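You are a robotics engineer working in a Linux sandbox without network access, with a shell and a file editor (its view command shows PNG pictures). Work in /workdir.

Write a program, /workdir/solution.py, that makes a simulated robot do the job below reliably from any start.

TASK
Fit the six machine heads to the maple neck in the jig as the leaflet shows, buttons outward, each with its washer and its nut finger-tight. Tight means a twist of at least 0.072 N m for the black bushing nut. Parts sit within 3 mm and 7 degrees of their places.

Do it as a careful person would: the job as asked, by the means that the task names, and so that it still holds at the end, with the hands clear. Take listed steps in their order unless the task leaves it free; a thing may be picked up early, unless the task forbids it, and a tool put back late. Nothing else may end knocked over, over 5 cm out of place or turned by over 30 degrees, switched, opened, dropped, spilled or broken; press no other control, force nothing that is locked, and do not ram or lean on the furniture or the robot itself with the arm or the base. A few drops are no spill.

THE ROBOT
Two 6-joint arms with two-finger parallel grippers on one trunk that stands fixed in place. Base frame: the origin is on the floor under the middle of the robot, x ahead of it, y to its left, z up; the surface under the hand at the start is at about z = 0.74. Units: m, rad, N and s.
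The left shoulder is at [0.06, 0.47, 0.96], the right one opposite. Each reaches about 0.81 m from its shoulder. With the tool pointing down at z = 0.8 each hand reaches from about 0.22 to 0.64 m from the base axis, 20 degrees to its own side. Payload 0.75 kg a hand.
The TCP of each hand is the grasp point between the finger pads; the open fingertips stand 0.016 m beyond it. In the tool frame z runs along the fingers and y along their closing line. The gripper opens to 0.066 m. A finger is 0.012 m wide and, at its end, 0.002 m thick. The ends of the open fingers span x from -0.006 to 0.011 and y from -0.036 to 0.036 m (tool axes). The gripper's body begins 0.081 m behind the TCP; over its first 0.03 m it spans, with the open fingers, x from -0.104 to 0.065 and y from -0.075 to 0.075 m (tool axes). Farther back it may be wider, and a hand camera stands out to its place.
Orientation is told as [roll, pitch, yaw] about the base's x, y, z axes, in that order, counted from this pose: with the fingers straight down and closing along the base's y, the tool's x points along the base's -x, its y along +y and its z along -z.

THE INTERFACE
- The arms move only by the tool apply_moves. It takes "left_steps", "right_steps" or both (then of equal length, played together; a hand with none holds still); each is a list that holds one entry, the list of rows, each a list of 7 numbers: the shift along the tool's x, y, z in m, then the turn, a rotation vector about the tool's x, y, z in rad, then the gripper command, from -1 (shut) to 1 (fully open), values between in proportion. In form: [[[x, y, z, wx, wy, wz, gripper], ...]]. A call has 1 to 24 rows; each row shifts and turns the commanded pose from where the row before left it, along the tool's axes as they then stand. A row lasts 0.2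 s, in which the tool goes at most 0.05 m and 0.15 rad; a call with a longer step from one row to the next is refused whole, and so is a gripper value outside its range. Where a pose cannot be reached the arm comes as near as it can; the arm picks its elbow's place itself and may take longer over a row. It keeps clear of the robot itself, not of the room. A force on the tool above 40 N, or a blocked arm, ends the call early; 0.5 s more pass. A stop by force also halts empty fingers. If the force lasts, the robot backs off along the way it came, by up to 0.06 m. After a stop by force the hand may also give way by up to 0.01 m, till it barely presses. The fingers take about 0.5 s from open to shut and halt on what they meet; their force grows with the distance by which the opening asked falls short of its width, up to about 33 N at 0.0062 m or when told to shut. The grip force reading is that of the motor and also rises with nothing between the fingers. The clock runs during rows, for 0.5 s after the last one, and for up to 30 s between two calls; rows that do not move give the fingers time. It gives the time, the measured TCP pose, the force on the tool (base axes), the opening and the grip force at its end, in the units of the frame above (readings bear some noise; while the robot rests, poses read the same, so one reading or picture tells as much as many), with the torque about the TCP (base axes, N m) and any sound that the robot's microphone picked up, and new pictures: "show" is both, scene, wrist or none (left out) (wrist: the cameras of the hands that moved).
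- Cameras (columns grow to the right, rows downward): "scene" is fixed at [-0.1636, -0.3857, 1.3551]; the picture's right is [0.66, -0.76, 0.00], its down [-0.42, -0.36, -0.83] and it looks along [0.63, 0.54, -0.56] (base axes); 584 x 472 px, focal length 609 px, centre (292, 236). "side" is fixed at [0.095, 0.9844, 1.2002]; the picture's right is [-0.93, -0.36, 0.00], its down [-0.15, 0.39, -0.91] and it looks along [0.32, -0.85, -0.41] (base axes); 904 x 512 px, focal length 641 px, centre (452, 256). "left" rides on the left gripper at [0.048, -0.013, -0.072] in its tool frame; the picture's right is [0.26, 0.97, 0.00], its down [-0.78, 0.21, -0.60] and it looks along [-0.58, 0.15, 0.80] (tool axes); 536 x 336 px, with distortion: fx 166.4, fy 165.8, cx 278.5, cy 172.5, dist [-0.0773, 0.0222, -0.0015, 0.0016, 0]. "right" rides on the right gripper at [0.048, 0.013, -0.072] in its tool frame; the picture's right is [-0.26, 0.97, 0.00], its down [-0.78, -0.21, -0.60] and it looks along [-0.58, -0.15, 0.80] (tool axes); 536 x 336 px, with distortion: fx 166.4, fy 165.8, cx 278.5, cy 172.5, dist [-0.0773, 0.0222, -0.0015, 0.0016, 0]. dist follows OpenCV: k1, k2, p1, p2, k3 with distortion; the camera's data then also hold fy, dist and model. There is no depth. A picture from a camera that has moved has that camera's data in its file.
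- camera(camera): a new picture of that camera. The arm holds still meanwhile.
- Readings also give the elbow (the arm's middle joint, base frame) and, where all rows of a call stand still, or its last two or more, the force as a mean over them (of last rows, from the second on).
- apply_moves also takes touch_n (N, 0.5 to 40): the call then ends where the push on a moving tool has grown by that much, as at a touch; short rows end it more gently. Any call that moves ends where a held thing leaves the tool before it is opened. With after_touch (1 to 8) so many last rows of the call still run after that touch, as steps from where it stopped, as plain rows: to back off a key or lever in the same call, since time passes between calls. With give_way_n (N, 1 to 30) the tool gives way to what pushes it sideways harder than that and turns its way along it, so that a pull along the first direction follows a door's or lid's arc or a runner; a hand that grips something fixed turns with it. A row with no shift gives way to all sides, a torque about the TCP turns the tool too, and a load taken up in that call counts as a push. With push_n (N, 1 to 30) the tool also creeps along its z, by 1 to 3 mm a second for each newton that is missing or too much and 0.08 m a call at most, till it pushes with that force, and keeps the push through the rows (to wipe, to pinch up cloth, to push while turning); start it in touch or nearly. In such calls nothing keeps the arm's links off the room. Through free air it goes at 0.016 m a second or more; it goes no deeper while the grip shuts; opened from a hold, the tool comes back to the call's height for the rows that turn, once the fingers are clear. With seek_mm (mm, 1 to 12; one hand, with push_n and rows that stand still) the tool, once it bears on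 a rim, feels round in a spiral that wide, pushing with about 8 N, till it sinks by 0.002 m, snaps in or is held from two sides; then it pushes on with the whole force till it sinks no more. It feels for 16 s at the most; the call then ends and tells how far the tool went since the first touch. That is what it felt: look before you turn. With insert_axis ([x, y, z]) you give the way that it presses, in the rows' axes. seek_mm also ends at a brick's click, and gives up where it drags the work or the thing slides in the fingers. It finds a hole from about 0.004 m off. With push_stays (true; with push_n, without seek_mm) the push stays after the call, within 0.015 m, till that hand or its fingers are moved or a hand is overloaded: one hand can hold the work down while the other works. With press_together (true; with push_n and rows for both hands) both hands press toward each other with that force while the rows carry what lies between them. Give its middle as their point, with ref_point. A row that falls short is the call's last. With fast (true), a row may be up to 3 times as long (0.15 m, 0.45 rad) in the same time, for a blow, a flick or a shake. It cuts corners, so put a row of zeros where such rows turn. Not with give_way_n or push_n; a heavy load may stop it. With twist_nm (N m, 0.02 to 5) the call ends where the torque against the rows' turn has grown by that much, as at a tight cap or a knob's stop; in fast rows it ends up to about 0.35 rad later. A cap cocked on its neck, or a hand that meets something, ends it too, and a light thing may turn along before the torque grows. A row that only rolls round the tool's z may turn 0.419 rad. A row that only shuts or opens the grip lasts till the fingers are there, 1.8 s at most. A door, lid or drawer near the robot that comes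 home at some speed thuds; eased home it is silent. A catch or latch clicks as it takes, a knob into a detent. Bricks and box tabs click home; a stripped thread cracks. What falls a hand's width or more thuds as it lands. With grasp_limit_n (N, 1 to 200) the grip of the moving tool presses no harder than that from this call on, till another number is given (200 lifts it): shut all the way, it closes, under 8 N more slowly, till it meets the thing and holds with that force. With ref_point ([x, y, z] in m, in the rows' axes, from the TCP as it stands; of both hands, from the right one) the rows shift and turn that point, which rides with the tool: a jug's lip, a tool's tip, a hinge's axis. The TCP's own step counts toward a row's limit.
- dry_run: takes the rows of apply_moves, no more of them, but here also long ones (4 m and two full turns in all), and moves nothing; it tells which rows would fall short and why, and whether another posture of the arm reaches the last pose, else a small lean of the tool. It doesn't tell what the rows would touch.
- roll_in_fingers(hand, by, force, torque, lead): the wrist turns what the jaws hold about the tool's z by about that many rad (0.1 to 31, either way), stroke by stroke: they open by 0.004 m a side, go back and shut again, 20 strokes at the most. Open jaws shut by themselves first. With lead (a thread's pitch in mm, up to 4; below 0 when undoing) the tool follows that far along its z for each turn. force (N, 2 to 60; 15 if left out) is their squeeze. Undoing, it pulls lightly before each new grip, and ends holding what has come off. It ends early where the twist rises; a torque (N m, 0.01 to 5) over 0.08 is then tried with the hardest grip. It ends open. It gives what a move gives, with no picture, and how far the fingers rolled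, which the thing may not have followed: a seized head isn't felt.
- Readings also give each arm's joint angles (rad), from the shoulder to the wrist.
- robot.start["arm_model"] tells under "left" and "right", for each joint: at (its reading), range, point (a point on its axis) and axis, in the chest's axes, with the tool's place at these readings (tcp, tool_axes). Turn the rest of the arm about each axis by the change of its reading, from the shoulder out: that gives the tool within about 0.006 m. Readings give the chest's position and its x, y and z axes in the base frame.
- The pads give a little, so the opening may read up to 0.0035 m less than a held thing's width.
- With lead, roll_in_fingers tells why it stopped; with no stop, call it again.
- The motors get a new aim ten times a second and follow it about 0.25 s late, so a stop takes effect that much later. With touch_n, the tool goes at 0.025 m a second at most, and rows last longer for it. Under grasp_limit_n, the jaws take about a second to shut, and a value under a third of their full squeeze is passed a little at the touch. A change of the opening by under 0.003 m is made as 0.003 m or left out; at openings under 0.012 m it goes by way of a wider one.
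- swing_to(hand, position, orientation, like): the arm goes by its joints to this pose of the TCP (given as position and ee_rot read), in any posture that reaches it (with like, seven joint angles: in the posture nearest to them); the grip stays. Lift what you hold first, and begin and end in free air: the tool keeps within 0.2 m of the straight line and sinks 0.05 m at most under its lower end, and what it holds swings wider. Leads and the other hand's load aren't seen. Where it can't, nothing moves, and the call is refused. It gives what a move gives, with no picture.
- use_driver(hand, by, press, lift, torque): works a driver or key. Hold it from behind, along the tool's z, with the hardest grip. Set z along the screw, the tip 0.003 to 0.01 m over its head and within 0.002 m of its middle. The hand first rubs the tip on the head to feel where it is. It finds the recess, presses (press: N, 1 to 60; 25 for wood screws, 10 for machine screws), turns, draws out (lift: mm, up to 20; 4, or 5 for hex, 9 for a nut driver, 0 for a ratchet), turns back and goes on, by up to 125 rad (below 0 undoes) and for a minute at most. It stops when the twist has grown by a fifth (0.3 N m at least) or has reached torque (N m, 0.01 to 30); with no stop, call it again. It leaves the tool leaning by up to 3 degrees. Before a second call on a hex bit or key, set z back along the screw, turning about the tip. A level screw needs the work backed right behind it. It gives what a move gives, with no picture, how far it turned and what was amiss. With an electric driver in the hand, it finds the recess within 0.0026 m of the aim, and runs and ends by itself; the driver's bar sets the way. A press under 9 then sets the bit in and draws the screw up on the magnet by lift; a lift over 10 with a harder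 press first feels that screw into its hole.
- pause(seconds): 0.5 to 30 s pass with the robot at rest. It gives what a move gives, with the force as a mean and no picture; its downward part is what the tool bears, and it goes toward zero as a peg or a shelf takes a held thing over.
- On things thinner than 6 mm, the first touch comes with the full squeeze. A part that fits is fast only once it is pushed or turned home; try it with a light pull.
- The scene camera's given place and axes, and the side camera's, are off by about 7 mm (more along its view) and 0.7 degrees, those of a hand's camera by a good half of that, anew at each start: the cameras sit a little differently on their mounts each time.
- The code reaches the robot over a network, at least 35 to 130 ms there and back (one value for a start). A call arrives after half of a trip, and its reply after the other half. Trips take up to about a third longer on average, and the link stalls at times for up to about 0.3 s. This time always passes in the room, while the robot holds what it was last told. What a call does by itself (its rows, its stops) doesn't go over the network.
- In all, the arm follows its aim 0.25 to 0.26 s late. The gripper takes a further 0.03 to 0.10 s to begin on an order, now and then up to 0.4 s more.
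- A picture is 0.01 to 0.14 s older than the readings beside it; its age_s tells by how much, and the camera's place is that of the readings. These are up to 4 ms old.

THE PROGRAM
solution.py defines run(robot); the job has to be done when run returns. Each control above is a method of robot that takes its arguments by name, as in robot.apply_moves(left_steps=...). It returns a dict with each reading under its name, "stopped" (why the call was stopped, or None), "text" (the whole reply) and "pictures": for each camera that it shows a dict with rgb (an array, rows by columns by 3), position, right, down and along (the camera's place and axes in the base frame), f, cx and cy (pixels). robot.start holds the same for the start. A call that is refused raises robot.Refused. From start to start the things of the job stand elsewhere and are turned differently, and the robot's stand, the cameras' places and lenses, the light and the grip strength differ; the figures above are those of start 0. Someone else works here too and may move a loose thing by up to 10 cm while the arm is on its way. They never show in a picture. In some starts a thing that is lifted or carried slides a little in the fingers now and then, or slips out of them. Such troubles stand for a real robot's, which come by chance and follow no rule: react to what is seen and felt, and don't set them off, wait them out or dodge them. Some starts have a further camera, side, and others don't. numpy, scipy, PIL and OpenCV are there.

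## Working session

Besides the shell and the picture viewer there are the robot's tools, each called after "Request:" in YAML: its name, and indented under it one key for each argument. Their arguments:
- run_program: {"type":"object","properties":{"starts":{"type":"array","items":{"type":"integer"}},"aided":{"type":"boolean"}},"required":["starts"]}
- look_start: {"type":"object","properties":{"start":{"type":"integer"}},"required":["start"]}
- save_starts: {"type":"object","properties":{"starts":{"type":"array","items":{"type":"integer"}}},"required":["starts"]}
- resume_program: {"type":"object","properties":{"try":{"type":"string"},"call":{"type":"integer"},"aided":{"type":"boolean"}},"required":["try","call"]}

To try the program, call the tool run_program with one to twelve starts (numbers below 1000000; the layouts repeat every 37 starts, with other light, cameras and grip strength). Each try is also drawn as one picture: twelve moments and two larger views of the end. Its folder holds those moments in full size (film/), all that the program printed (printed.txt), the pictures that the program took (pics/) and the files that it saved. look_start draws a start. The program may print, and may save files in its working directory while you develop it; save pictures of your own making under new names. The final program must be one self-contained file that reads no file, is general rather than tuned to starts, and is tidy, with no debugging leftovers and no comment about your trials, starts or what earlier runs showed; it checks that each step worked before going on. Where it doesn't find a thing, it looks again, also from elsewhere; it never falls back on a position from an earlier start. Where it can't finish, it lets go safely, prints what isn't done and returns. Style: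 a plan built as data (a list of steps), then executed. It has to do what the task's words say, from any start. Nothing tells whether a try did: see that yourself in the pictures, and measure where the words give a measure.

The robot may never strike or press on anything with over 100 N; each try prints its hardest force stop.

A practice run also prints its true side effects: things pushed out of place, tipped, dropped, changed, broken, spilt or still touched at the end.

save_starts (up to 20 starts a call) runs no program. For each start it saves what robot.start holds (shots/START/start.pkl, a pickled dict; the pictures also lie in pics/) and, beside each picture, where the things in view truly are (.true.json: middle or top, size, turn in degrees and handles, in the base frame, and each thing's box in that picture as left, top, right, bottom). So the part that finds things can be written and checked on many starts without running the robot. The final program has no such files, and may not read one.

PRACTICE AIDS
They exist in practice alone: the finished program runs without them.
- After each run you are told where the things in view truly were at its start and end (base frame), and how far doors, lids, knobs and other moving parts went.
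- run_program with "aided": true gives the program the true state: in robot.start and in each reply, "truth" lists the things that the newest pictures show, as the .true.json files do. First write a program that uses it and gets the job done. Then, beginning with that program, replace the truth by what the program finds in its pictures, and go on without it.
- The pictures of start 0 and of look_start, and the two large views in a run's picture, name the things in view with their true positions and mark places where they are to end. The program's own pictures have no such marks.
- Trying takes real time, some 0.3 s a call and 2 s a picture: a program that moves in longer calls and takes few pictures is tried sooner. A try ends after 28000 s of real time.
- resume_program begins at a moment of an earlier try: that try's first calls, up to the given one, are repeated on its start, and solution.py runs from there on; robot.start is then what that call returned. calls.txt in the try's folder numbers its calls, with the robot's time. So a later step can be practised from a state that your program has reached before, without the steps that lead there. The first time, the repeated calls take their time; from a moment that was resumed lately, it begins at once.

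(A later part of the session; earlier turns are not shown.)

```bash
cd /workdir && sort -k2 -n /tmp/mem.txt | tail -2 && cat src/a_base.py src/b_arm.py
```

```text
19:19:38 1906 4.28
19:19:08 1959 3.67
"""Fit six machine heads, the neck, six washers and six nuts in the jig.

Lengths are in metres and angles in radians. Places are given in the jig's frame: its origin lies on the
bench under the middle of the white plate, x points away from the robot, y toward the heel rest, z up.
"""
import functools
import itertools
from collections import namedtuple
from dataclasses import dataclass

import cv2
import numpy as np
from scipy.ndimage import gaussian_filter1d, map_coordinates

MM = 1e-3
DEG = np.pi / 180
UP = np.array([0.0, 0.0, 1.0])
BENCH_Z = 0.74


class Setback(Exception):
    """A step did not work out; it may be tried again."""


# ---------------------------------------------------------------------------------------------- geometry

def rot(vector):
    return cv2.Rodrigues(np.asarray(vector, float))[0]


def rotvec(matrix):
    skew = np.array([matrix[2, 1] - matrix[1, 2], matrix[0, 2] - matrix[2, 0], matrix[1, 0] - matrix[0, 1]]) / 2
    sine, cosine = np.linalg.norm(skew), (np.trace(matrix) - 1) / 2
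    if cosine < -0.99:
        return cv2.Rodrigues(np.ascontiguousarray(matrix))[0].ravel()
    return skew if sine < 1e-12 else skew * np.arctan2(sine, cosine) / sine


def rot_y(angle):
    c, s = np.cos(angle), np.sin(angle)
    return np.array([[c, 0, s], [0, 1.0, 0], [-s, 0, c]])


def rot_z(angle):
    c, s = np.cos(angle), np.sin(angle)
    return np.array([[c, -s, 0], [s, c, 0], [0, 0, 1.0]])


def frame(place=(0, 0, 0), axes=None):
    pose = np.eye(4)
    pose[:3, 3] = place
    if axes is not None:
        pose[:3, :3] = axes
    return pose


def inverse(pose):
    return frame(-pose[:3, :3].T @ pose[:3, 3], pose[:3, :3].T)


def apply(pose, points):
    return np.asarray(points, float) @ pose[:3, :3].T + pose[:3, 3]


def twist(six):
    return frame(six[:3], rot(six[3:6]))


def untwist(pose):
    return np.r_[pose[:3, 3], rotvec(pose[:3, :3])]


def shifted(pose, by):
    return frame(pose[:3, 3] + by, pose[:3, :3])


def between(a, b, share):
    turn = rotvec(a[:3, :3].T @ b[:3, :3])
    return frame(a[:3, 3] + share * (b[:3, 3] - a[:3, 3]), a[:3, :3] @ rot(share * turn))


def wrap(angle, period=2 * np.pi):
    return (angle + period / 2) % period - period / 2


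def unit(vector):
    return vector / np.linalg.norm(vector, axis=-1, keepdims=True)


def heading_of(vector):
    return np.arctan2(vector[1], vector[0])


def along(heading):
    return np.array([np.cos(heading), np.sin(heading), 0.0])


FINGERS_DOWN = np.diag([-1.0, 1.0, -1.0])


def hand_axes(heading, tilt=0.0):
    """Tool axes with a level closing line and the fingers leaning by `tilt` toward `heading`."""
    return rot_z(heading) @ rot_y(-tilt) @ FINGERS_DOWN


# -------------------------------------------------------------------------------------------------- arms

JOINTS = [0, 1, 3, 4, 5, 6]
UPPER_ARM, FOREARM, WRIST_TO_TCP = np.array([0.05955, 0.0, 0.3]), 0.3, 0.1997
TCP_TO_TIPS = frame([3.3 * MM, 0, 15.7 * MM])
FULL_OPENING = 0.066
LOWEST = np.array([-3.0, -1.7, 0.33, -2.9, -1.75, -2.98])
HIGHEST = np.array([3.0, 1.195, 2.9, 2.9, 2.12, 2.98])
NOTICED = np.array([1.0, 2.0, 2.5, 2.0, 2.0, 2.0]) * 1e-3      # joint steps below this count as standing still
STIFFNESS = 170.0                                              # N m per rad of lead, for the first three joints


def wrist_reach(q):
    return abs(0.306 * np.sin(q[1] + 0.196) + FOREARM * np.sin(q[1] + q[2]))


class Arm:
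    """One arm: its kinematics, its calibration and closed-loop moves of the point between its fingertips."""

    def __init__(self, robot, side):
        self.robot, self.side = robot, side
        mirror = 1.0 if side == "left" else -1.0
        self.signs = np.array([-mirror, 1, 1, -mirror, 1, -mirror])
        self.shoulder = np.array(robot.start["arm_model"][side]["point"][1]) + robot.start["chest position"]
        view, right = unit(np.array([-0.5765, 0.1532 * mirror, 0.8026])), np.array([0.2568 * mirror, 0.9665, 0])
        right = unit(right - view * (right @ view))
        self.mount = frame([0.048, -0.013 * mirror, -0.072], np.array([right, np.cross(view, right), view]).T)
        self.errors = np.zeros(18)                  # joint zeros, camera mount, shoulder
        self.base = frame([0, 0, -BENCH_Z])         # from the robot's base frame to the jig's
        self.opening, self.load = FULL_OPENING, 0.0
        self.read(robot.start)
        self.lead = self.dead_band(self.q)[0]       # how far the motors' aim is ahead of the readings

    # Kinematics of the readings, in the robot's base frame.

    def forward(self, q, jacobian=False):
        q = q * self.signs
        waist = rot_z(q[0])
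        elbow = self.shoulder + waist @ rot_y(q[1]) @ UPPER_ARM
        forearm = waist @ rot_y(q[1] + q[2])
        wrist = elbow + forearm[:, 2] * FOREARM
        rolled = forearm @ rot_z(q[3])
        axes = rolled @ rot_y(q[4]) @ rot_z(q[5])
        tcp = wrist + axes[:, 2] * WRIST_TO_TCP
        if not jacobian:
            return frame(tcp, axes)
        pins = np.array([UP, waist[:, 1], waist[:, 1], forearm[:, 2], rolled[:, 1], axes[:, 2]]) * self.signs[:, None]
        levers = tcp - np.array([self.shoulder, self.shoulder, elbow, wrist, wrist, wrist])
        return np.vstack([np.cross(pins, levers).T, pins.T])

    def backward(self, tcp):
        wrist = tcp[:3, 3] - tcp[:3, 2] * WRIST_TO_TCP - self.shoulder
        upper, crook = np.linalg.norm(UPPER_ARM), np.arctan2(UPPER_ARM[0], UPPER_ARM[2])
        cosine = (wrist @ wrist - upper ** 2 - FOREARM ** 2) / (2 * upper * FOREARM)
        if abs(cosine) > 1:
            return None
        bend, waist = np.arccos(cosine), heading_of(wrist)
        lift = (np.arctan2(np.hypot(*wrist[:2]), wrist[2]) - crook
                - np.arctan2(FOREARM * np.sin(bend), upper + FOREARM * cosine))
        rest = (rot_z(waist) @ rot_y(lift + bend + crook)).T @ tcp[:3, :3]
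        return self.signs * [waist, lift, bend + crook, np.arctan2(rest[1, 2], rest[0, 2]),
                             np.arccos(np.clip(rest[2, 2], -1, 1)), np.arctan2(rest[2, 1], -rest[2, 0])]

    def read(self, reply):
        self.reply = reply
        roll, pitch, yaw = reply[self.side + "_ee_rot"]
        axes = rot_z(yaw) @ rot_y(pitch) @ rot([roll, 0, 0]) @ FINGERS_DOWN
        q = np.array(reply[self.side + "_joint angles"])[JOINTS]
        rough = self.forward(q)
        miss = np.r_[reply[self.side + "_position"] - rough[:3, 3], rotvec(axes @ rough[:3, :3].T)]
        weights = np.array([10, 10, 10, 1, 1, 1.0])
        system = np.vstack([self.forward(q, True) * weights[:, None], np.eye(6)])
        self.q = q + np.linalg.lstsq(system, np.r_[miss * weights, np.zeros(6)], rcond=None)[0]
        self.width = reply[self.side + "_gripper_width"]

    # Calibrated poses, in the jig's frame.

    def footing(self, errors):
        return frame(self.shoulder) @ twist(errors[12:]) @ frame(-self.shoulder)

    def camera_pose(self, q, errors, base):
        return base @ self.footing(errors) @ self.forward(q + errors[:6]) @ self.mount @ twist(errors[6:12])

    def pose_at(self, q):
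        return self.base @ self.footing(self.errors) @ self.forward(q + self.errors[:6]) @ TCP_TO_TIPS

    @property
    def pose(self):
        return self.pose_at(self.q)

    @property
    def root(self):
        return apply(self.base, self.shoulder)

    def solve(self, pose, slack=0.0):
        """The joint readings that put the fingertips at `pose`, or None where it is out of reach."""
        q = self.backward(inverse(self.base @ self.footing(self.errors)) @ pose @ inverse(TCP_TO_TIPS))
        if q is None:
            return None
        q = wrap(q - self.errors[:6])
        fits = (q >= LOWEST - slack).all() and (q <= HIGHEST + slack).all() and q[4] > 0.12 - slack
        return q if fits else None

    def joints_for(self, pose):
        q = self.solve(pose, slack=0.025)
        if q is None:
            raise Setback(f"the {self.side} hand does not reach {np.round(pose[:3, 3], 3)}")
        return q

    # Moves.

    def dead_band(self, q):
        """The middle and the half width of the range of leads in which friction holds each joint still."""
        reach, load = wrist_reach(q), self.load
        return (np.array([0, -44 * reach - 2.0 * load, -6 - 0.9 * load, 0, -4, 0]) * 1e-3,
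                np.array([2.4, 2.5 + 25 * reach + 0.7 * load, 5.5, 2.6, 3.5, 2.4]) * 1e-3)

    def efforts(self):
        """The torques of the first three motors beyond the arm's own weight, from the force reading."""
        slopes, lever = self.forward(self.q, True), -WRIST_TO_TCP * self.forward(self.q)[:3, 2]
        force = self.reply.get(self.side + "_mean force") if not self.reply.get("stopped") else None
        return (slopes[:3].T + np.cross(slopes[3:].T, lever))[:3] @ (force or self.reply[self.side + "_ft_force"])

    def rows(self, aims):
        grip = 2 * self.opening / FULL_OPENING - 1
        poses = [self.forward(q) for q in [self.q + self.lead, *aims]]
        return [[*map(float, untwist(inverse(a) @ b)), float(grip)] for a, b in zip(poses, poses[1:])]

    def took(self, reply, aim, free):
        """Take in a reply. In free air the joints' dead bands tell how far the aim can be from the readings."""
        before = self.q
        self.read(reply)
        self.lead = aim - self.q
        (droop, friction), moved = self.dead_band(self.q), self.q - before
        if reply["stopped"]:
            self.lead = droop - np.r_[self.efforts() / STIFFNESS, 0, 0, 0] + self.load * np.array([0, 2.0, 0.9, 0, 0, 0]) * 1e-3
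        elif free:
            sliding = np.abs(moved) > 3 * NOTICED
            self.lead += 0.4 * sliding * (droop + friction * np.sign(moved) - self.lead)
            self.lead = np.clip(self.lead, droop - friction - 0.008, droop + friction + 0.008)

    def play(self, aims, free=True, look=False, **options):
        """Send the motors through `aims`, one a row."""
        aims = list(aims)
        while aims:
            batch, aims = aims[:24], aims[24:]
            show = {"show": "wrist"} if look and not aims else {}
            reply = self.robot.apply_moves(**{self.side + "_steps": [self.rows(batch)]}, **show, **options)
            self.took(reply, batch[-1], free)
            if reply["stopped"]:
                break
        return self.reply["stopped"]

    def line(self, goals, stride, start=None):
        """Joint readings along straight lines through the fingertip poses `goals`."""
        path = [self.q if start is None else start]
        for goal in goals:
            first, start, last = path[-1], self.pose_at(path[-1]), self.joints_for(goal)
            step = untwist(inverse(start) @ goal)
            count = int(np.ceil(max(np.linalg.norm(step[:3]) / stride, np.linalg.norm(step[3:]) / 0.1, 1e-3)))
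            for share in np.arange(1, count + 1) / count:
                q = self.solve(between(start, goal, share), slack=0.025)
                path.append(first + share * (last - first) if q is None else q)
        return path[1:]

    def arc(self, end, height):
        """Joint readings on the joints' direct way to `end`, kept above `height`."""
        lever, path = np.abs(end - self.q), []
        count = int(np.ceil(max(lever @ [0.6, 0.5, 0.3, 0.15, 0.15, 0] / 0.045, lever[3:].sum() / 0.13, 1e-3)))
        for q in np.linspace(self.q, end, count + 1)[1:]:
            pose = self.pose_at(q)
            raised = self.solve(shifted(pose, max(0.0, height - pose[2, 3]) * UP))
            path.append(q if raised is None or np.abs(raised - q).max() > 0.8 else raised)
        return path

    def aims_along(self, path):
        """Aims that lead through the joint readings `path`, each pushed ahead by the friction to be met."""
        droop, friction = self.dead_band(self.q)
        aims, anchor, push = [], self.q.copy(), np.clip((self.lead - droop) / friction, -1, 1)
        for q in path:
            moving, (droop, friction) = np.abs(q - anchor) > NOTICED, self.dead_band(q)
            push, anchor = np.where(moving, np.sign(q - anchor), push), np.where(moving, q, anchor)
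            aims.append(q + droop + push * friction)
        return self.in_rows(aims)

    def in_rows(self, aims):
        """Keep aims within the joints' ranges and split steps that are too long for one row."""
        rows, last = [], self.q + self.lead
        for aim in aims:
            aim = np.clip(aim, LOWEST - 0.06, HIGHEST + 0.025)
            step = untwist(inverse(self.forward(last)) @ self.forward(aim))
            count = int(max(np.linalg.norm(step[:3]) / 0.045, np.linalg.norm(step[3:]) / 0.135)) + 1
            rows += list(np.linspace(last, aim, count + 1)[1:])
            last = aim
        return rows

    def follow(self, path, rest=0, **options):
        aims = self.aims_along(path)
        return self.play(aims + aims[-1:] * rest, **options)

    def move(self, *goals, stride=0.03, **options):
        return self.follow(self.line(goals, stride), **options)

    def hold(self, rows=1, **options):
        return self.play([self.q + self.lead] * rows, **options)

    def settle(self, goal, across=0.6 * MM, height=2.0 * MM, turn=1.0 * DEG, tries=10):
        """Close in on `goal` until the readings say that the fingertips are there."""
        target = self.joints_for(goal)
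        for _ in range(tries):
            pose = self.pose
            miss, askew = goal[:3, 3] - pose[:3, 3], rotvec(goal[:3, :3] @ pose[:3, :3].T)
            if np.hypot(*miss[:2]) < across and abs(miss[2]) < height and np.linalg.norm(askew) < turn:
                return True
            step = self.fewest_joints(target - self.q, across, height, turn)
            droop, friction = self.dead_band(self.q)
            aim = self.q + np.where(step != 0, step + droop + friction * np.sign(step),
                                    np.clip(self.lead, droop - 0.5 * friction, droop + 0.5 * friction))
            stuck = self.q
            self.play(self.in_rows([aim]))
            refused = (step != 0) & ((self.q - stuck) * np.sign(step) < 0.3 * np.abs(step))
            self.lead -= refused * np.sign(step) * 0.3 * friction
        return False

    def fewest_joints(self, miss, across, height, turn):
        """The joint step that best makes up for the joint error `miss`, counting each joint that moves as a risk."""
        weights = 1 / np.array([across, across, height, turn, turn, turn])
        effect = self.forward(self.q, True) * weights[:, None]
        wanted, scatter = effect @ miss, np.sum((effect * NOTICED) ** 2, axis=0)
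        options = []
        for used in itertools.product((False, True), repeat=6):
            used, step = np.array(used), np.zeros(6)
            if used.any():
                part = effect[:, used]
                step[used] = np.linalg.solve(part.T @ part + 200 * np.eye(used.sum()), part.T @ wanted)
                options.append((np.sum((wanted - effect @ step) ** 2) + 0.3 * scatter[used].sum(), step))
        return min(options, key=lambda option: option[0])[1]

    def grip(self, opening, force=None, **options):
        self.opening = opening
        if force:
            options["grasp_limit_n"] = force
        self.hold(free=False, **options)
        return self.width

    def look(self):
        """A picture from the hand's camera, taken at rest."""
        self.hold(2, free=False, look=True)
        return self.seen()

    def seen(self):
        return View(self.reply["pictures"][self.side], self)
```

```bash
cd /workdir && cat src/g_job.py src/h_neck.py
```

```text
# ------------------------------------------------------------------------------------ finding and carrying

SEATS = [frame(pocket - np.sign(pocket[0]) * np.array([2 * MM, 0, 0]) + POCKET_FLOOR * UP, rot_z(0.0 if pocket[0] > 0 else np.pi))
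         for pocket in POCKETS]
POSTS = [seat[:3, 3] * [1, 1, 0] for seat in SEATS]
MISSEATED = [frame([0, 0, 4 * MM])] + [frame(2 * MM * UP + 1.5 * MM * along(way), rot(-0.17 * along(way + np.pi / 2))) for way in np.arange(4) * np.pi / 2]
SURVEY = [(-0.13, 0.6), (-0.13, 0.44), (0.05, 0.4), (-0.13, 0.28), (0.05, 0.18), (-0.13, 0.12), (-0.13, -0.02), (-0.11, -0.14), (0.06, -0.12)]
BENCH_X, BENCH_Y = np.arange(-0.25, 0.17, 1.25 * MM), np.arange(-0.23, 0.69, 1.25 * MM)
SPOTS = [np.array([x, y, 0.0]) for x in (-0.125, -0.105, -0.085) for y in np.arange(-0.15, 0.4, 0.015)]
RELAY_PRICE = 3.0
TURNING_HEIGHT, NUT_OPENING, TIGHTENING_GRIP, LEAD = 42.5 * MM, 23 * MM, 27, MM / (2 * np.pi)
START_STEPS, STROKE_STEPS = (2, 4, 8, 12), (2, 4, 6, 8, 16, 24)


def blocks_of(part):
    return [apply(part.pose, piece.corners) for piece in part.kind.pieces if not piece.hole]


def apart(a, b):
    return np.hypot(*(a - b)[:2])


def lowest_tip(arm):
    return min(apply(arm.pose, finger_corners(arm.width, side)[:4])[:, 2].min() for side in (-1, 1))


def hand_heading(pose):
    return heading_of(np.cross(pose[:3, 1], UP))


def tilt_index(pose):
    return np.abs(TILTS - np.arccos(min(1.0, -pose[2, 2]))).argmin()


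class Job(Cell):
    """What is known of the parts, and the steps that fit them."""

    def __init__(self, robot):
        super().__init__(robot)
        self.loose, self.fitted, self.neck = [], {}, None
        self.hand = None            # the arm that holds a small part, the part and its pose in the fingers
        self.trail = []             # the way that the hand has come with the neck
        self.misses = []            # the places and headings of grips that failed

    def ground(self, *without):
        trunk = apply(self.arms[0].base, slab(-0.1, 0.175, -0.7, 0.7, 0.84))
        parts = [part for part in [*self.loose, *self.fitted.values(), self.neck] if part and part not in without]
        return Ground(FIXTURES + [trunk] + [block for part in parts for block in blocks_of(part)])

    def lacking(self, kind):
        return len(POSTS) - sum(part.kind is kind for part in [*self.loose, *self.fitted.values()])

    def loose_in(self, views, ys):
        seen = find_parts(views, BENCH_X, ys, self.ground(*self.loose, *self.fitted.values()))
        return [part for part in seen if all(apart(part.place, done.place) > 0.013 for done in self.fitted.values())]

    def survey(self, kinds=(HEAD, WASHER, NUT)):
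        """Look over the bench, and again from elsewhere while parts of these kinds are lacking."""
        views, self.views = self.views, []
        for shift, swing in ((0.0, 0.0), (0.07, 0.6), (-0.04, -0.6)):
            views += [self.look_at([x, y + shift, 0], swing=swing) for x, y in SURVEY]
            if self.neck is None:
                self.find_neck(views)
            self.loose = self.loose_in(views, BENCH_Y)
            log('survey', [self.lacking(kind) for kind in (HEAD, WASHER, NUT)], [(p.kind.name[-4:], mm(p.place), round(p.quality, 2), 'leans' * int(p.leans)) for p in self.loose])
            dump_views(views)
            if all(self.lacking(kind) <= 0 for kind in kinds):
                return

    def look_round(self, place):
        """Look again at the bench round `place`, and take what is seen there for what was known."""
        views = [self.look_at(np.clip(place * [1, 1, 0] + [0, y, 0], [-0.13, -0.14, 0], [0.06, 0.6, 0])) for y in (-0.06, 0.06)]
        seen = self.loose_in(views, BENCH_Y[np.abs(BENCH_Y - place[1]) < 0.2])
        self.loose = seen + [part for part in self.loose if apart(part.place, place) > 0.05 and all(apart(part.place, other.place) > 0.012 for other in seen)]
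        log('looked round', mm(place), [self.lacking(kind) for kind in (HEAD, WASHER, NUT)], [(p.kind.name[-4:], mm(p.place), round(p.quality, 2)) for p in seen])

    def free_spots(self, kind, ground, count=6):
        """Clear places on the bench that both hands reach well."""
        room = np.vstack([prism(ring(radius), 0) for radius in (0, 8, 15, 22 if kind is HEAD else 18)])
        spots = sorted(SPOTS, key=lambda spot: max(np.linalg.norm(spot - arm.root) for arm in self.arms) + 0.05 * min(ground.crowding(spot + room), 99))
        chosen = []
        for spot in spots:
            if all(np.linalg.norm(spot - other) > 0.028 for other in chosen):
                chosen.append(spot)
        return chosen[:count]

    def plan_carry(self, kind, target, leaving):
        """The best way to get a loose part to `target`; it may first lead to a spot where the part is handed over or turned."""
        if not any(part.kind is kind for part in self.loose):
            self.survey([kind])
        parts = [part for part in self.loose if part.kind is kind]
        parts = [part for part in parts if apart(part.place, target[:3, 3]) < 0.02] or parts
        taking = {(arm, part): taking_costs(arm, part, ground) for part in parts for ground in [self.ground(part)] for arm in self.arms}
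        for ((_, part), costs), (place, heading) in itertools.product(taking.items(), self.misses):
            costs += (apart(part.place, place) < 0.012) * (1.0 + 2.0 * (np.abs(wrap(HEADINGS - heading)) < 25 * DEG))
        options = [Carry(np.inf, *[None] * 6)]
        options += [best_carry(arm, part, costs, target, leaving[arm]) for (arm, part), costs in taking.items() if kind is HEAD or not part.leans]
        if taking and cheapest(options).cost > RELAY_PRICE + min(costs.min() for costs in leaving.values()) + 1.0:
            ground = self.ground()
            for spot in self.free_spots(kind, ground):
                there = {arm: grip_costs(arm, kind, spot, ground) for arm in self.arms}
                for yaw in HEADINGS[::2] if kind is HEAD else [0.0]:
                    laid = Part(kind, frame(spot, rot_z(yaw)))
                    onward = cheapest([best_carry(arm, laid, there[arm], target, leaving[arm]) for arm in self.arms]).cost
                    onward += RELAY_PRICE + ground.crowding(np.vstack(blocks_of(laid)) * [1, 1, 0])
                    first = cheapest([best_carry(arm, part, costs, laid.pose, there[arm]) for (arm, part), costs in taking.items()])
                    options.append(first._replace(cost=first.cost + onward))
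        carry = cheapest(options)
        if carry.cost == np.inf:
            self.loose = [part for part in self.loose if part.kind is not kind]
            raise Setback(f"no {kind.name} is found within reach")
        log('carry', kind.name, round(carry.cost, 1), carry.arm.side, round(carry.tilt / DEG), round(carry.heading / DEG), round(wrap(carry.turn) / DEG), mm(carry.part.place), mm(carry.target))
        return carry

    def fetch(self, kind, target, leaving=None):
        """Pick up a part that is to go to the pose `target`; gives the axes that the part is to have there."""
        leaving = leaving or {arm: grip_costs(arm, kind, target[:3, 3], self.ground()) for arm in self.arms}
        for _ in range(4):
            carry = self.plan_carry(kind, target, leaving)
            yaw = carry.part.yaw
            self.take(carry)
            if kind is not HEAD:
                yaw = carry.part.yaw + wrap(carry.heading - hand_heading(carry.arm.pose))
            goal = frame(carry.target, rot_z(yaw + carry.turn))
            if np.array_equal(carry.target, target[:3, 3]):
                return goal[:3, :3]
            self.lay_down(goal)
        raise Setback(f"the {kind.name} does not come within reach")

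    def relocate(self, part, view, radius=7 * MM):
        score, pose = seek(view, part, radius, (-0.1, 0.0, 0.1) if part.kind.period else (0.0,))
        found = fit_part([view], Part(part.kind, pose), ON_BENCH * [1, 1, 0.2, 1, 1, 1])
        log('  hover', mm(found.place - part.place), round(score, 2), round(found.quality, 2), tru(view.arm, part.kind.name, part.place))
        if found.quality < 0.5:
            self.misses.append((part.place.copy(), hand_heading(view.tips)))
            self.look_round(part.place)
            raise Setback(f"the {part.kind.name} is not where it was")
        part.pose, part.quality = found.pose, found.quality

    def touch_down(self, arm, goal, look=False):
        """Lower the fingertips at `goal` until they stand on what is under them."""
        arm.move(shifted(goal, -1.5 * MM * UP), stride=0.002, free=False)
        for _ in range(4):
            before = arm.pose[2, 3]
            arm.move(shifted(goal, (before - goal[2, 3] - 3 * MM) * UP), stride=0.002, free=False, rest=1, look=look)
            log('  touch', mm(arm.pose[:3, 3] - goal[:3, 3]), np.round(arm.efforts(), 1))
            if before - arm.pose[2, 3] < 0.4 * MM:
                return

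    def take(self, carry):
        arm, part, yaw = carry.arm, carry.part, carry.part.yaw
        kind, grip = part.kind, GRIPS[part.kind.name]
        if not part.leans:
            part.pose = frame(foothold(part), rot_z(yaw))

        def goal():
            heading = carry.heading + (wrap(part.yaw - yaw) if kind is HEAD else wrap(part.yaw - carry.heading, kind.period) if kind is NUT else 0)
            return grip_pose(kind, part.place if kind is HEAD else foothold(part), heading, carry.tilt)

        arm.opening = grip.opening
        above = self.snap(arm, shifted(goal(), (HOVER + 8 * MM * (kind is HEAD)) * UP))
        self.relocate(part, above)
        for height in (HOVER - 8 * MM, 10 * MM, 4 * MM):
            arm.move(shifted(goal(), height * UP), stride=0.005)
        if kind is HEAD:
            arm.move(goal(), stride=0.002, free=False)
            part.pose = fit_part([above, arm.look()], part, ON_BENCH * [0.3, 0.3, 2, 1, 1, 0.2], spans=(2, 1.5, 1)).pose
        for attempt in range(3 * (kind is not HEAD)):
            arm.settle(shifted(goal(), 4 * MM * UP), across=1.0 * MM, height=2.5 * MM, turn=2 * DEG, tries=3)
            self.touch_down(arm, goal(), look=True)
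            sight, rise = unit(part.place - above.pose[:3, 3]), np.clip(lowest_tip(arm) - part.floor, -3 * MM, 3 * MM)
            found = fit_part([arm.seen()], Part(kind, shifted(part.pose, sight * rise / sight[2])), ON_BENCH * [0.15, 0.15, 0.2, 1, 1, 0.2], spans=(2, 1.5, 1))
            log('  near', mm(found.place - part.place), round(found.quality, 2))
            if found.quality > 0.6:
                part.pose, part.floor = found.pose, part.floor + rise
            miss = (inverse(goal()) @ arm.pose)[:3, 3]
            if abs(miss[0]) < 1.6 * MM * np.cos(carry.tilt) and abs(miss[1]) < 2.5 * MM and arm.pose[2, 3] < goal()[2, 3] + 1.5 * MM or attempt == 2:
                break
            arm.move(shifted(goal(), 5 * MM * UP), stride=0.003)
        width = arm.grip(0.0, force=grip.force)
        if kind is not HEAD:
            part.pose = frame(foothold(part), rot_z(part.yaw))
        held = inverse(arm.pose) @ part.pose
        log('  gripped', mm(width), mm(held[:3, 3]))
        held = frame(held[:3, 3] * [1, 0, 1], rot(np.cross(held[:3, 2], held[:3, 2] * [1, 0, 1])) @ held[:3, :3] if part.leans else held[:3, :3])
        if abs(width - grip.width) > 2 * MM:
            arm.grip(grip.opening)
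            self.misses.append((part.place.copy(), carry.heading))
            self.look_round(part.place)
            raise Setback(f"the fingers missed the {kind.name}")
        self.loose.remove(part)
        self.hand = (arm, part, held)

    def holds(self):
        arm, part, _ = self.hand
        return arm.width > GRIPS[part.kind.name].width - 3 * MM

    def bring(self, pose):
        """Carry the held part to `pose`, and look how it sits in the fingers."""
        self.inspect(self.snap(self.hand[0], self.holding_at(pose)))

    def inspect(self, view):
        """Take the held part's pose in the fingers from the view, where the view shows it well enough."""
        arm, part, held = self.hand
        if not self.holds():
            raise Setback(f"the {part.kind.name} slipped out of the fingers")
        fingers = [apply(view.tips, finger_corners(view.width, side, 0.04)) for side in (-1, 1)]
        spread = np.r_[1.5 * MM, 0.1 * MM, 0.3 * MM, 0.02, 0.2 if part.kind is WASHER else 0.03, 0.03]
        slides = [(0, 0), (-3, 0), (3, 0), (-6, 0), (6, 0)] + [(x, z) for z in (2, 4, 7) for x in (0, -3, 3) if part.kind is not WASHER]
        best = Part(part.kind, view.tips @ held)
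        for x, z in slides:
            seen = fit_part([view], Part(part.kind, view.tips @ shifted(held, [x * MM, 0, z * MM])), spread, axes=view.tips[:3, :3], hidden_by=fingers)
            best = seen if seen.quality > best.quality + 0.1 else best
            if best.quality > 0.75:
                break
        log('  in hand', mm((inverse(view.tips) @ best.pose - held)[:3, 3]), np.round(rotvec(view.tips[:3, :3].T @ best.pose[:3, :3] @ held[:3, :3].T) / DEG), round(best.quality, 2), mm(arm.width), mm(best.place), tru(arm, part.kind.name, best.place))
        if best.quality > 0.65:
            seen = inverse(view.tips) @ best.pose
            self.hand = (arm, part, frame(seen[:3, 3], held[:3, :3]) if part.kind is WASHER else seen)

    def holding_at(self, pose, rise=0.0):
        """The fingertips' pose that has the held part `rise` above `pose`."""
        return shifted(pose @ inverse(self.hand[2]), rise * UP)

    def carried(self):
        return self.hand[0].pose @ self.hand[2]

    def let_go(self, pose):
        if not self.holds():
            raise Setback(f"the {self.hand[1].kind.name} slipped out of the fingers")
        (arm, part, _), self.hand = self.hand, None
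        arm.grip(GRIPS[part.kind.name].opening)
        return Part(part.kind, pose)

    def lay_down(self, pose):
        arm = self.hand[0]
        self.bring(shifted(pose, 0.02 * UP))
        arm.move(self.holding_at(pose, 5 * MM), stride=0.005)
        self.touch_down(arm, self.holding_at(pose))
        self.loose.append(self.let_go(frame(self.carried()[:3, 3] * [1, 1, 0], rot_z(heading_of(self.carried()[:, 0])))))
        self.rise(arm, 0.075)

    def put_aside(self):
        """Lay the held part on a free spot."""
        (arm, part, held), ground = self.hand, self.ground()
        tilt = tilt_index(inverse(held))
        _, spot, costs = cheapest([(costs.min(), spot, costs) for spot in self.free_spots(part.kind, ground)
                                   for costs in [grip_costs(arm, part.kind, spot, ground)[tilt]]])
        self.lay_down(frame(spot, rot_z(HEADINGS[costs.argmin()] - hand_heading(inverse(held)))))

    def recover(self):
        """After a setback: put down what is held, and look for what has fallen."""
        if self.trail:
            self.take_neck_back()
        if self.hand and self.holds():
            self.put_aside()
        if self.hand:
            (arm, part, _), self.hand = self.hand, None
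            place = arm.pose[:3, 3]
            log('LOST', part.kind.name, mm(place))
            arm.grip(GRIPS[part.kind.name].opening)
            self.look_round(place)

    def stand_clear(self):
        for arm in sorted(self.arms, key=lambda arm: -arm.pose[2, 3]):
            arm.grip(max(arm.opening, NUT_OPENING))
            self.park(arm)

    # Machine heads.

    def lower_head(self, seat):
        """Work the held head into its pocket; tells whether it has sunk to the floor."""
        arm = self.hand[0]
        miss = lambda: mm(untwist(inverse(seat) @ self.carried()) * [1, 1, 1, .0573, .0573, .0573])
        arm.move(self.holding_at(seat, 8 * MM), stride=0.004)
        arm.settle(self.holding_at(seat, 7 * MM), across=0.45 * MM, turn=0.7 * DEG)
        log('  above', miss())
        arm.move(self.holding_at(seat, -2 * MM), stride=0.002, free=False)
        log('  down', miss())
        for radius in (1.0 * MM, 1.6 * MM, 2.2 * MM):
            if self.carried()[2, 3] > POCKET_FLOOR + 1.5 * MM:
                arm.move(*[self.holding_at(seat @ frame(radius * along(t), rot_z(2 * DEG * np.sin(1.5 * t))), -3 * MM) for t in np.linspace(0, 4 * np.pi, 20)],
                         self.holding_at(seat, -2 * MM), free=False)
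                log('  wiggled', miss())
        return self.carried()[2, 3] < POCKET_FLOOR + 2.0 * MM

    def seat_head(self, index):
        seat = SEATS[index]
        self.fetch(HEAD, seat, {arm: grip_costs(arm, HEAD, seat[:3, 3], self.ground(*[part for part in self.loose if apart(part.place, seat[:3, 3]) < 0.02])) for arm in self.arms})
        arm = self.hand[0]
        self.bring(shifted(seat, 0.02 * UP))
        if not self.lower_head(seat):
            arm.move(self.holding_at(seat, 0.02), stride=0.004)
            self.inspect(arm.look())
            self.lower_head(seat)
        head = self.let_go(seat)
        views = [arm.look()]
        self.rise(arm, 0.075)
        views.append(arm.look())
        spread, sunk = np.r_[0.6 * MM, 0.6 * MM, 0.15 * MM, 0.005, 0.005, 0.03], HEAD._replace(pieces=head_pieces(3.9))
        seated = fit_part(views, Part(sunk, seat), spread, (2, 1.5, 1))
        other = max((fit_part(views, Part(HEAD, seat @ way), 2 * spread, (2, 1.5, 1)) for way in MISSEATED), key=lambda part: part.quality)
        log('  seated?', round(seated.quality, 2), round(other.quality, 2), tru(arm, 'head', seat[:3, 3]))
        if seated.quality < max(0.4, other.quality - 0.03):
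            self.loose.append(Part(HEAD, other.pose, other.quality, other.place[2]))
            raise Setback("the machine head does not sit in its pocket")
        self.fitted[HEAD.name, index] = head

    # The neck is too heavy for an outstretched arm, so one end of it always stays propped.

    def find_neck(self, views):
        """Tells whether the views show the neck, lying on the bench or with its heel on the rest."""
        score, pose = spot_neck(views, np.arange(-0.07, 0.33, 2 * MM), np.arange(-0.4, 0.4, 2 * MM))
        if score > 0.5:
            tip, prop = apply(pose, [[0, NECK_TIP, 0], [0, (REST_FRONT - pose[1, 3]) / pose[1, 1], 0]])
            propped = abs(prop[0]) < 0.045
            neck = fit_neck(views, lying(tip, prop + REST_TOP * propped * UP, NECK_TIP), np.r_[5 * MM, 5 * MM, 2 * MM, 0.005, 0.01, 0.05])
            log('neck', round(score, 2), mm(untwist(neck.pose)), round(neck.quality, 2))
            if neck.quality > 0.6:
                self.neck = neck
                return True
        return False

    def look_for_neck(self):
        places = [apply(self.neck.pose, [-0.02, 0.03, 0])] * bool(self.neck) + [np.array([0.1, y, 0]) for y in (0.05, -0.08, 0.18)]
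        if not any(self.find_neck([self.look_at(place, 0.22, arm=self.arms[0] if place[1] > 0 else None)]) for place in places):
            raise Setback("the neck is not in sight")

    def grasp_neck(self, arm, hold):
        arm.opening = FULL_OPENING
        view = self.snap(arm, shifted(self.neck.pose @ hold, 0.045 * UP))
        seen = fit_part([view], self.neck, np.r_[5 * MM, 5 * MM, 2 * MM, 0.002, 0.002, 0.01], (8, 6, 4, 3, 2), axes=self.neck.pose[:3, :3], trace=neck_outlines)
        log('hover', mm(untwist(inverse(self.neck.pose @ frame(hold[:3, 3])) @ seen.pose @ frame(hold[:3, 3]))), round(seen.quality, 2))
        if seen.quality < 0.5:
            raise Setback("the neck is not where it was")
        self.neck.pose = shifted(self.neck.pose, (seen.pose @ hold - self.neck.pose @ hold)[:3, 3] * [1, 1, 0.5])
        goal = self.neck.pose @ hold
        for height in (25 * MM, 8 * MM):
            arm.move(shifted(goal, height * UP), stride=0.005)
        arm.move(goal, stride=0.002, free=False)
        width = arm.grip(0.0, force=200)
        log('gripped', mm(width), mm(arm.pose[:3, 3] - goal[:3, 3]))
        if not 0.036 < width < 0.06:
            self.release_neck(arm)
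            raise Setback("the fingers missed the neck")

    def carry_neck(self, arm, hold, pose, prop, stride=0.008, free=True):
        self.trail.append((arm.pose, arm.load))
        arm.load = borne(hold[1, 3], prop)
        stopped = arm.move(pose @ hold, stride=stride, free=free)
        log('  carried', mm(arm.pose[:3, 3] - (pose @ hold)[:3, 3]), mm(rotvec(arm.pose[:3, :3] @ (pose @ hold)[:3, :3].T)), np.round(arm.efforts(), 1), round(np.linalg.norm(arm.reply['left_ft_force'])), mm(arm.width), stopped)
        if stopped or np.linalg.norm((arm.pose - pose @ hold)[:3, 3]) > 0.014 or arm.width < 0.036:
            raise Setback("the neck did not follow")

    def take_neck_back(self):
        arm = self.arms[0]
        for pose, load in self.trail[::-1]:
            if arm.width > 0.036:
                arm.move(pose, stride=0.008)
                arm.load = load
        self.release_neck(arm)

    def release_neck(self, arm):
        arm.load, self.trail = 0.0, []
        arm.move(arm.pose)
        arm.grip(FULL_OPENING)
        self.rise(arm, 0.1)

    def heel_rests(self):
        self.look_for_neck()
        return abs(apply(self.neck.pose, [0, REST_BACK - self.neck.place[1], 0])[0]) < 0.025

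    def rest_heel(self):
        arm = self.arms[0]
        if not self.heel_rests():
            hold = best_hold(arm, self.ground(self.neck), (0.44, 0.48, 0.52), np.arange(0, 41, 8), heel_course(self.neck.pose))
            self.grasp_neck(arm, hold)
            for pose, prop, _ in heel_course(self.neck.pose)[1:]:
                self.carry_neck(arm, hold, pose, prop)
            self.neck.pose = pose
            self.release_neck(arm)
            if not self.heel_rests():
                raise Setback("the heel is not on the rest")

    def watch_headstock(self, eye, guess):
        view = eye.look()
        spread = np.r_[8 * MM, 8 * MM, 8 * MM, 0.01, 0.03, 0.03]
        best = Part(NECK, guess)
        for x, y in itertools.product((0, -4 * MM, 4 * MM, -9 * MM, 9 * MM), repeat=2):
            seen = fit_part([view], Part(NECK, shifted(guess, [x, y, 0])), spread, (5, 4, 3, 2, 1.5), trace=functools.partial(neck_outlines, reach=0.15))
            best = max(best, seen, key=lambda part: part.quality)
            if best.quality > 0.75:
                break
        log('  seen', mm(untwist(best.pose)), 'expected', mm(best.place - guess[:3, 3]), round(best.quality, 2), tru(eye, 'neck', best.place))
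        if best.quality < 0.55:
            raise Setback("the headstock is not in sight")
        return best.pose

    def lower_neck(self):
        """Lift the headstock over the posts and thread it down, while the other hand's camera watches."""
        arm, eye = self.arms
        self.rest_heel()
        hold = best_hold(arm, self.ground(self.neck), (0.17, 0.2, 0.23), np.arange(20, 41, 5), headstock_course(self.neck.pose))
        self.grasp_neck(arm, hold)
        self.trail.append((arm.pose, 0.0))
        hold = inverse(self.neck.pose) @ arm.pose
        eye.opening = FULL_OPENING
        self.travel(eye, self.vantage(eye, np.array([0.01, 0.0, 0.075]), 0.17, -0.5, aside=0.3), height=0.15, yields=False)
        for pose, prop, _ in headstock_course(self.neck.pose)[1:]:
            self.carry_neck(arm, hold, pose, prop)
            if pose[2, 3] > POST_TOP:
                seen = self.watch_headstock(eye, arm.pose @ inverse(hold))
                hold = inverse(seen) @ arm.pose
        for height in (0.07, 0.066, 0.066, 0.056, 0.05, 0.04, 0.03, 0.021):
            pose = lying([0, 0, height], [apply(seen, [0, REST_BACK, 0])[0], REST_BACK, REST_TOP])
            self.carry_neck(arm, hold, pose, REST_BACK, stride=0.003, free=height > POST_TOP)
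            if height > POST_TOP:
                arm.settle(pose @ hold, across=0.6 * MM, turn=0.5 * DEG, tries=4)
            for radius in (1.5 * MM, 2.5 * MM, None):
                seen = self.watch_headstock(eye, arm.pose @ inverse(hold))
                hold = inverse(seen) @ arm.pose
                if height > POST_TOP or seen[2, 3] < max(height, REST_TOP) + 4.5 * MM:
                    break
                if radius is None:
                    raise Setback("the posts do not enter the holes")
                log('  shake', height)
                arm.move(*[shifted(pose @ hold, radius * along(t) - 2 * MM * UP) for t in np.linspace(0, 4 * np.pi, 20)], pose @ hold, free=False)
        self.neck.pose = frame(REST_TOP * UP)
        self.release_neck(arm)

    def align_neck(self):
        """See that the neck lies down on the heads, and nudge its heel to the middle of the rest."""
        arm, home = self.arms[0], frame(REST_TOP * UP)
        for _ in range(4):
            views = [self.look_at([0, y, WASHER_SEAT], 0.19) for y in (0.0, 0.22, 0.45)]
            neck = fit_neck(views, home, np.r_[4 * MM, 4 * MM, 3 * MM, 0.005, 0.01, 0.03])
            middle = apply(neck.pose, [0, 0.24, 0])
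            log('aligned?', mm(untwist(neck.pose)), mm(middle), round(neck.quality, 2), tru(views[-1].arm, 'neck', middle))
            if neck.quality < 0.55 or np.linalg.norm(neck.place - home[:3, 3]) > 4 * MM:
                raise Setback("the neck does not lie on the machine heads")
            if abs(middle[0]) < 1.5 * MM:
                self.neck = Part(NECK, home)
                return
            self.neck, straight = neck, lying(neck.place, [0, REST_BACK, REST_TOP])
            hold = best_hold(arm, self.ground(neck), (0.4, 0.44, 0.48), np.arange(0, 41, 8), [(neck.pose, 0.0, False), (straight, 0.0, False)])
            self.grasp_neck(arm, hold)
            goal = shifted(arm.pose, ((straight - neck.pose) @ hold)[:3, 3] * [1, 0, 0])
            arm.move(goal, stride=0.002)
            arm.settle(goal, across=1.0 * MM, height=3 * MM, turn=2 * DEG, tries=5)
            self.release_neck(arm)
        raise Setback("the heel does not stay in the middle of the rest")
```

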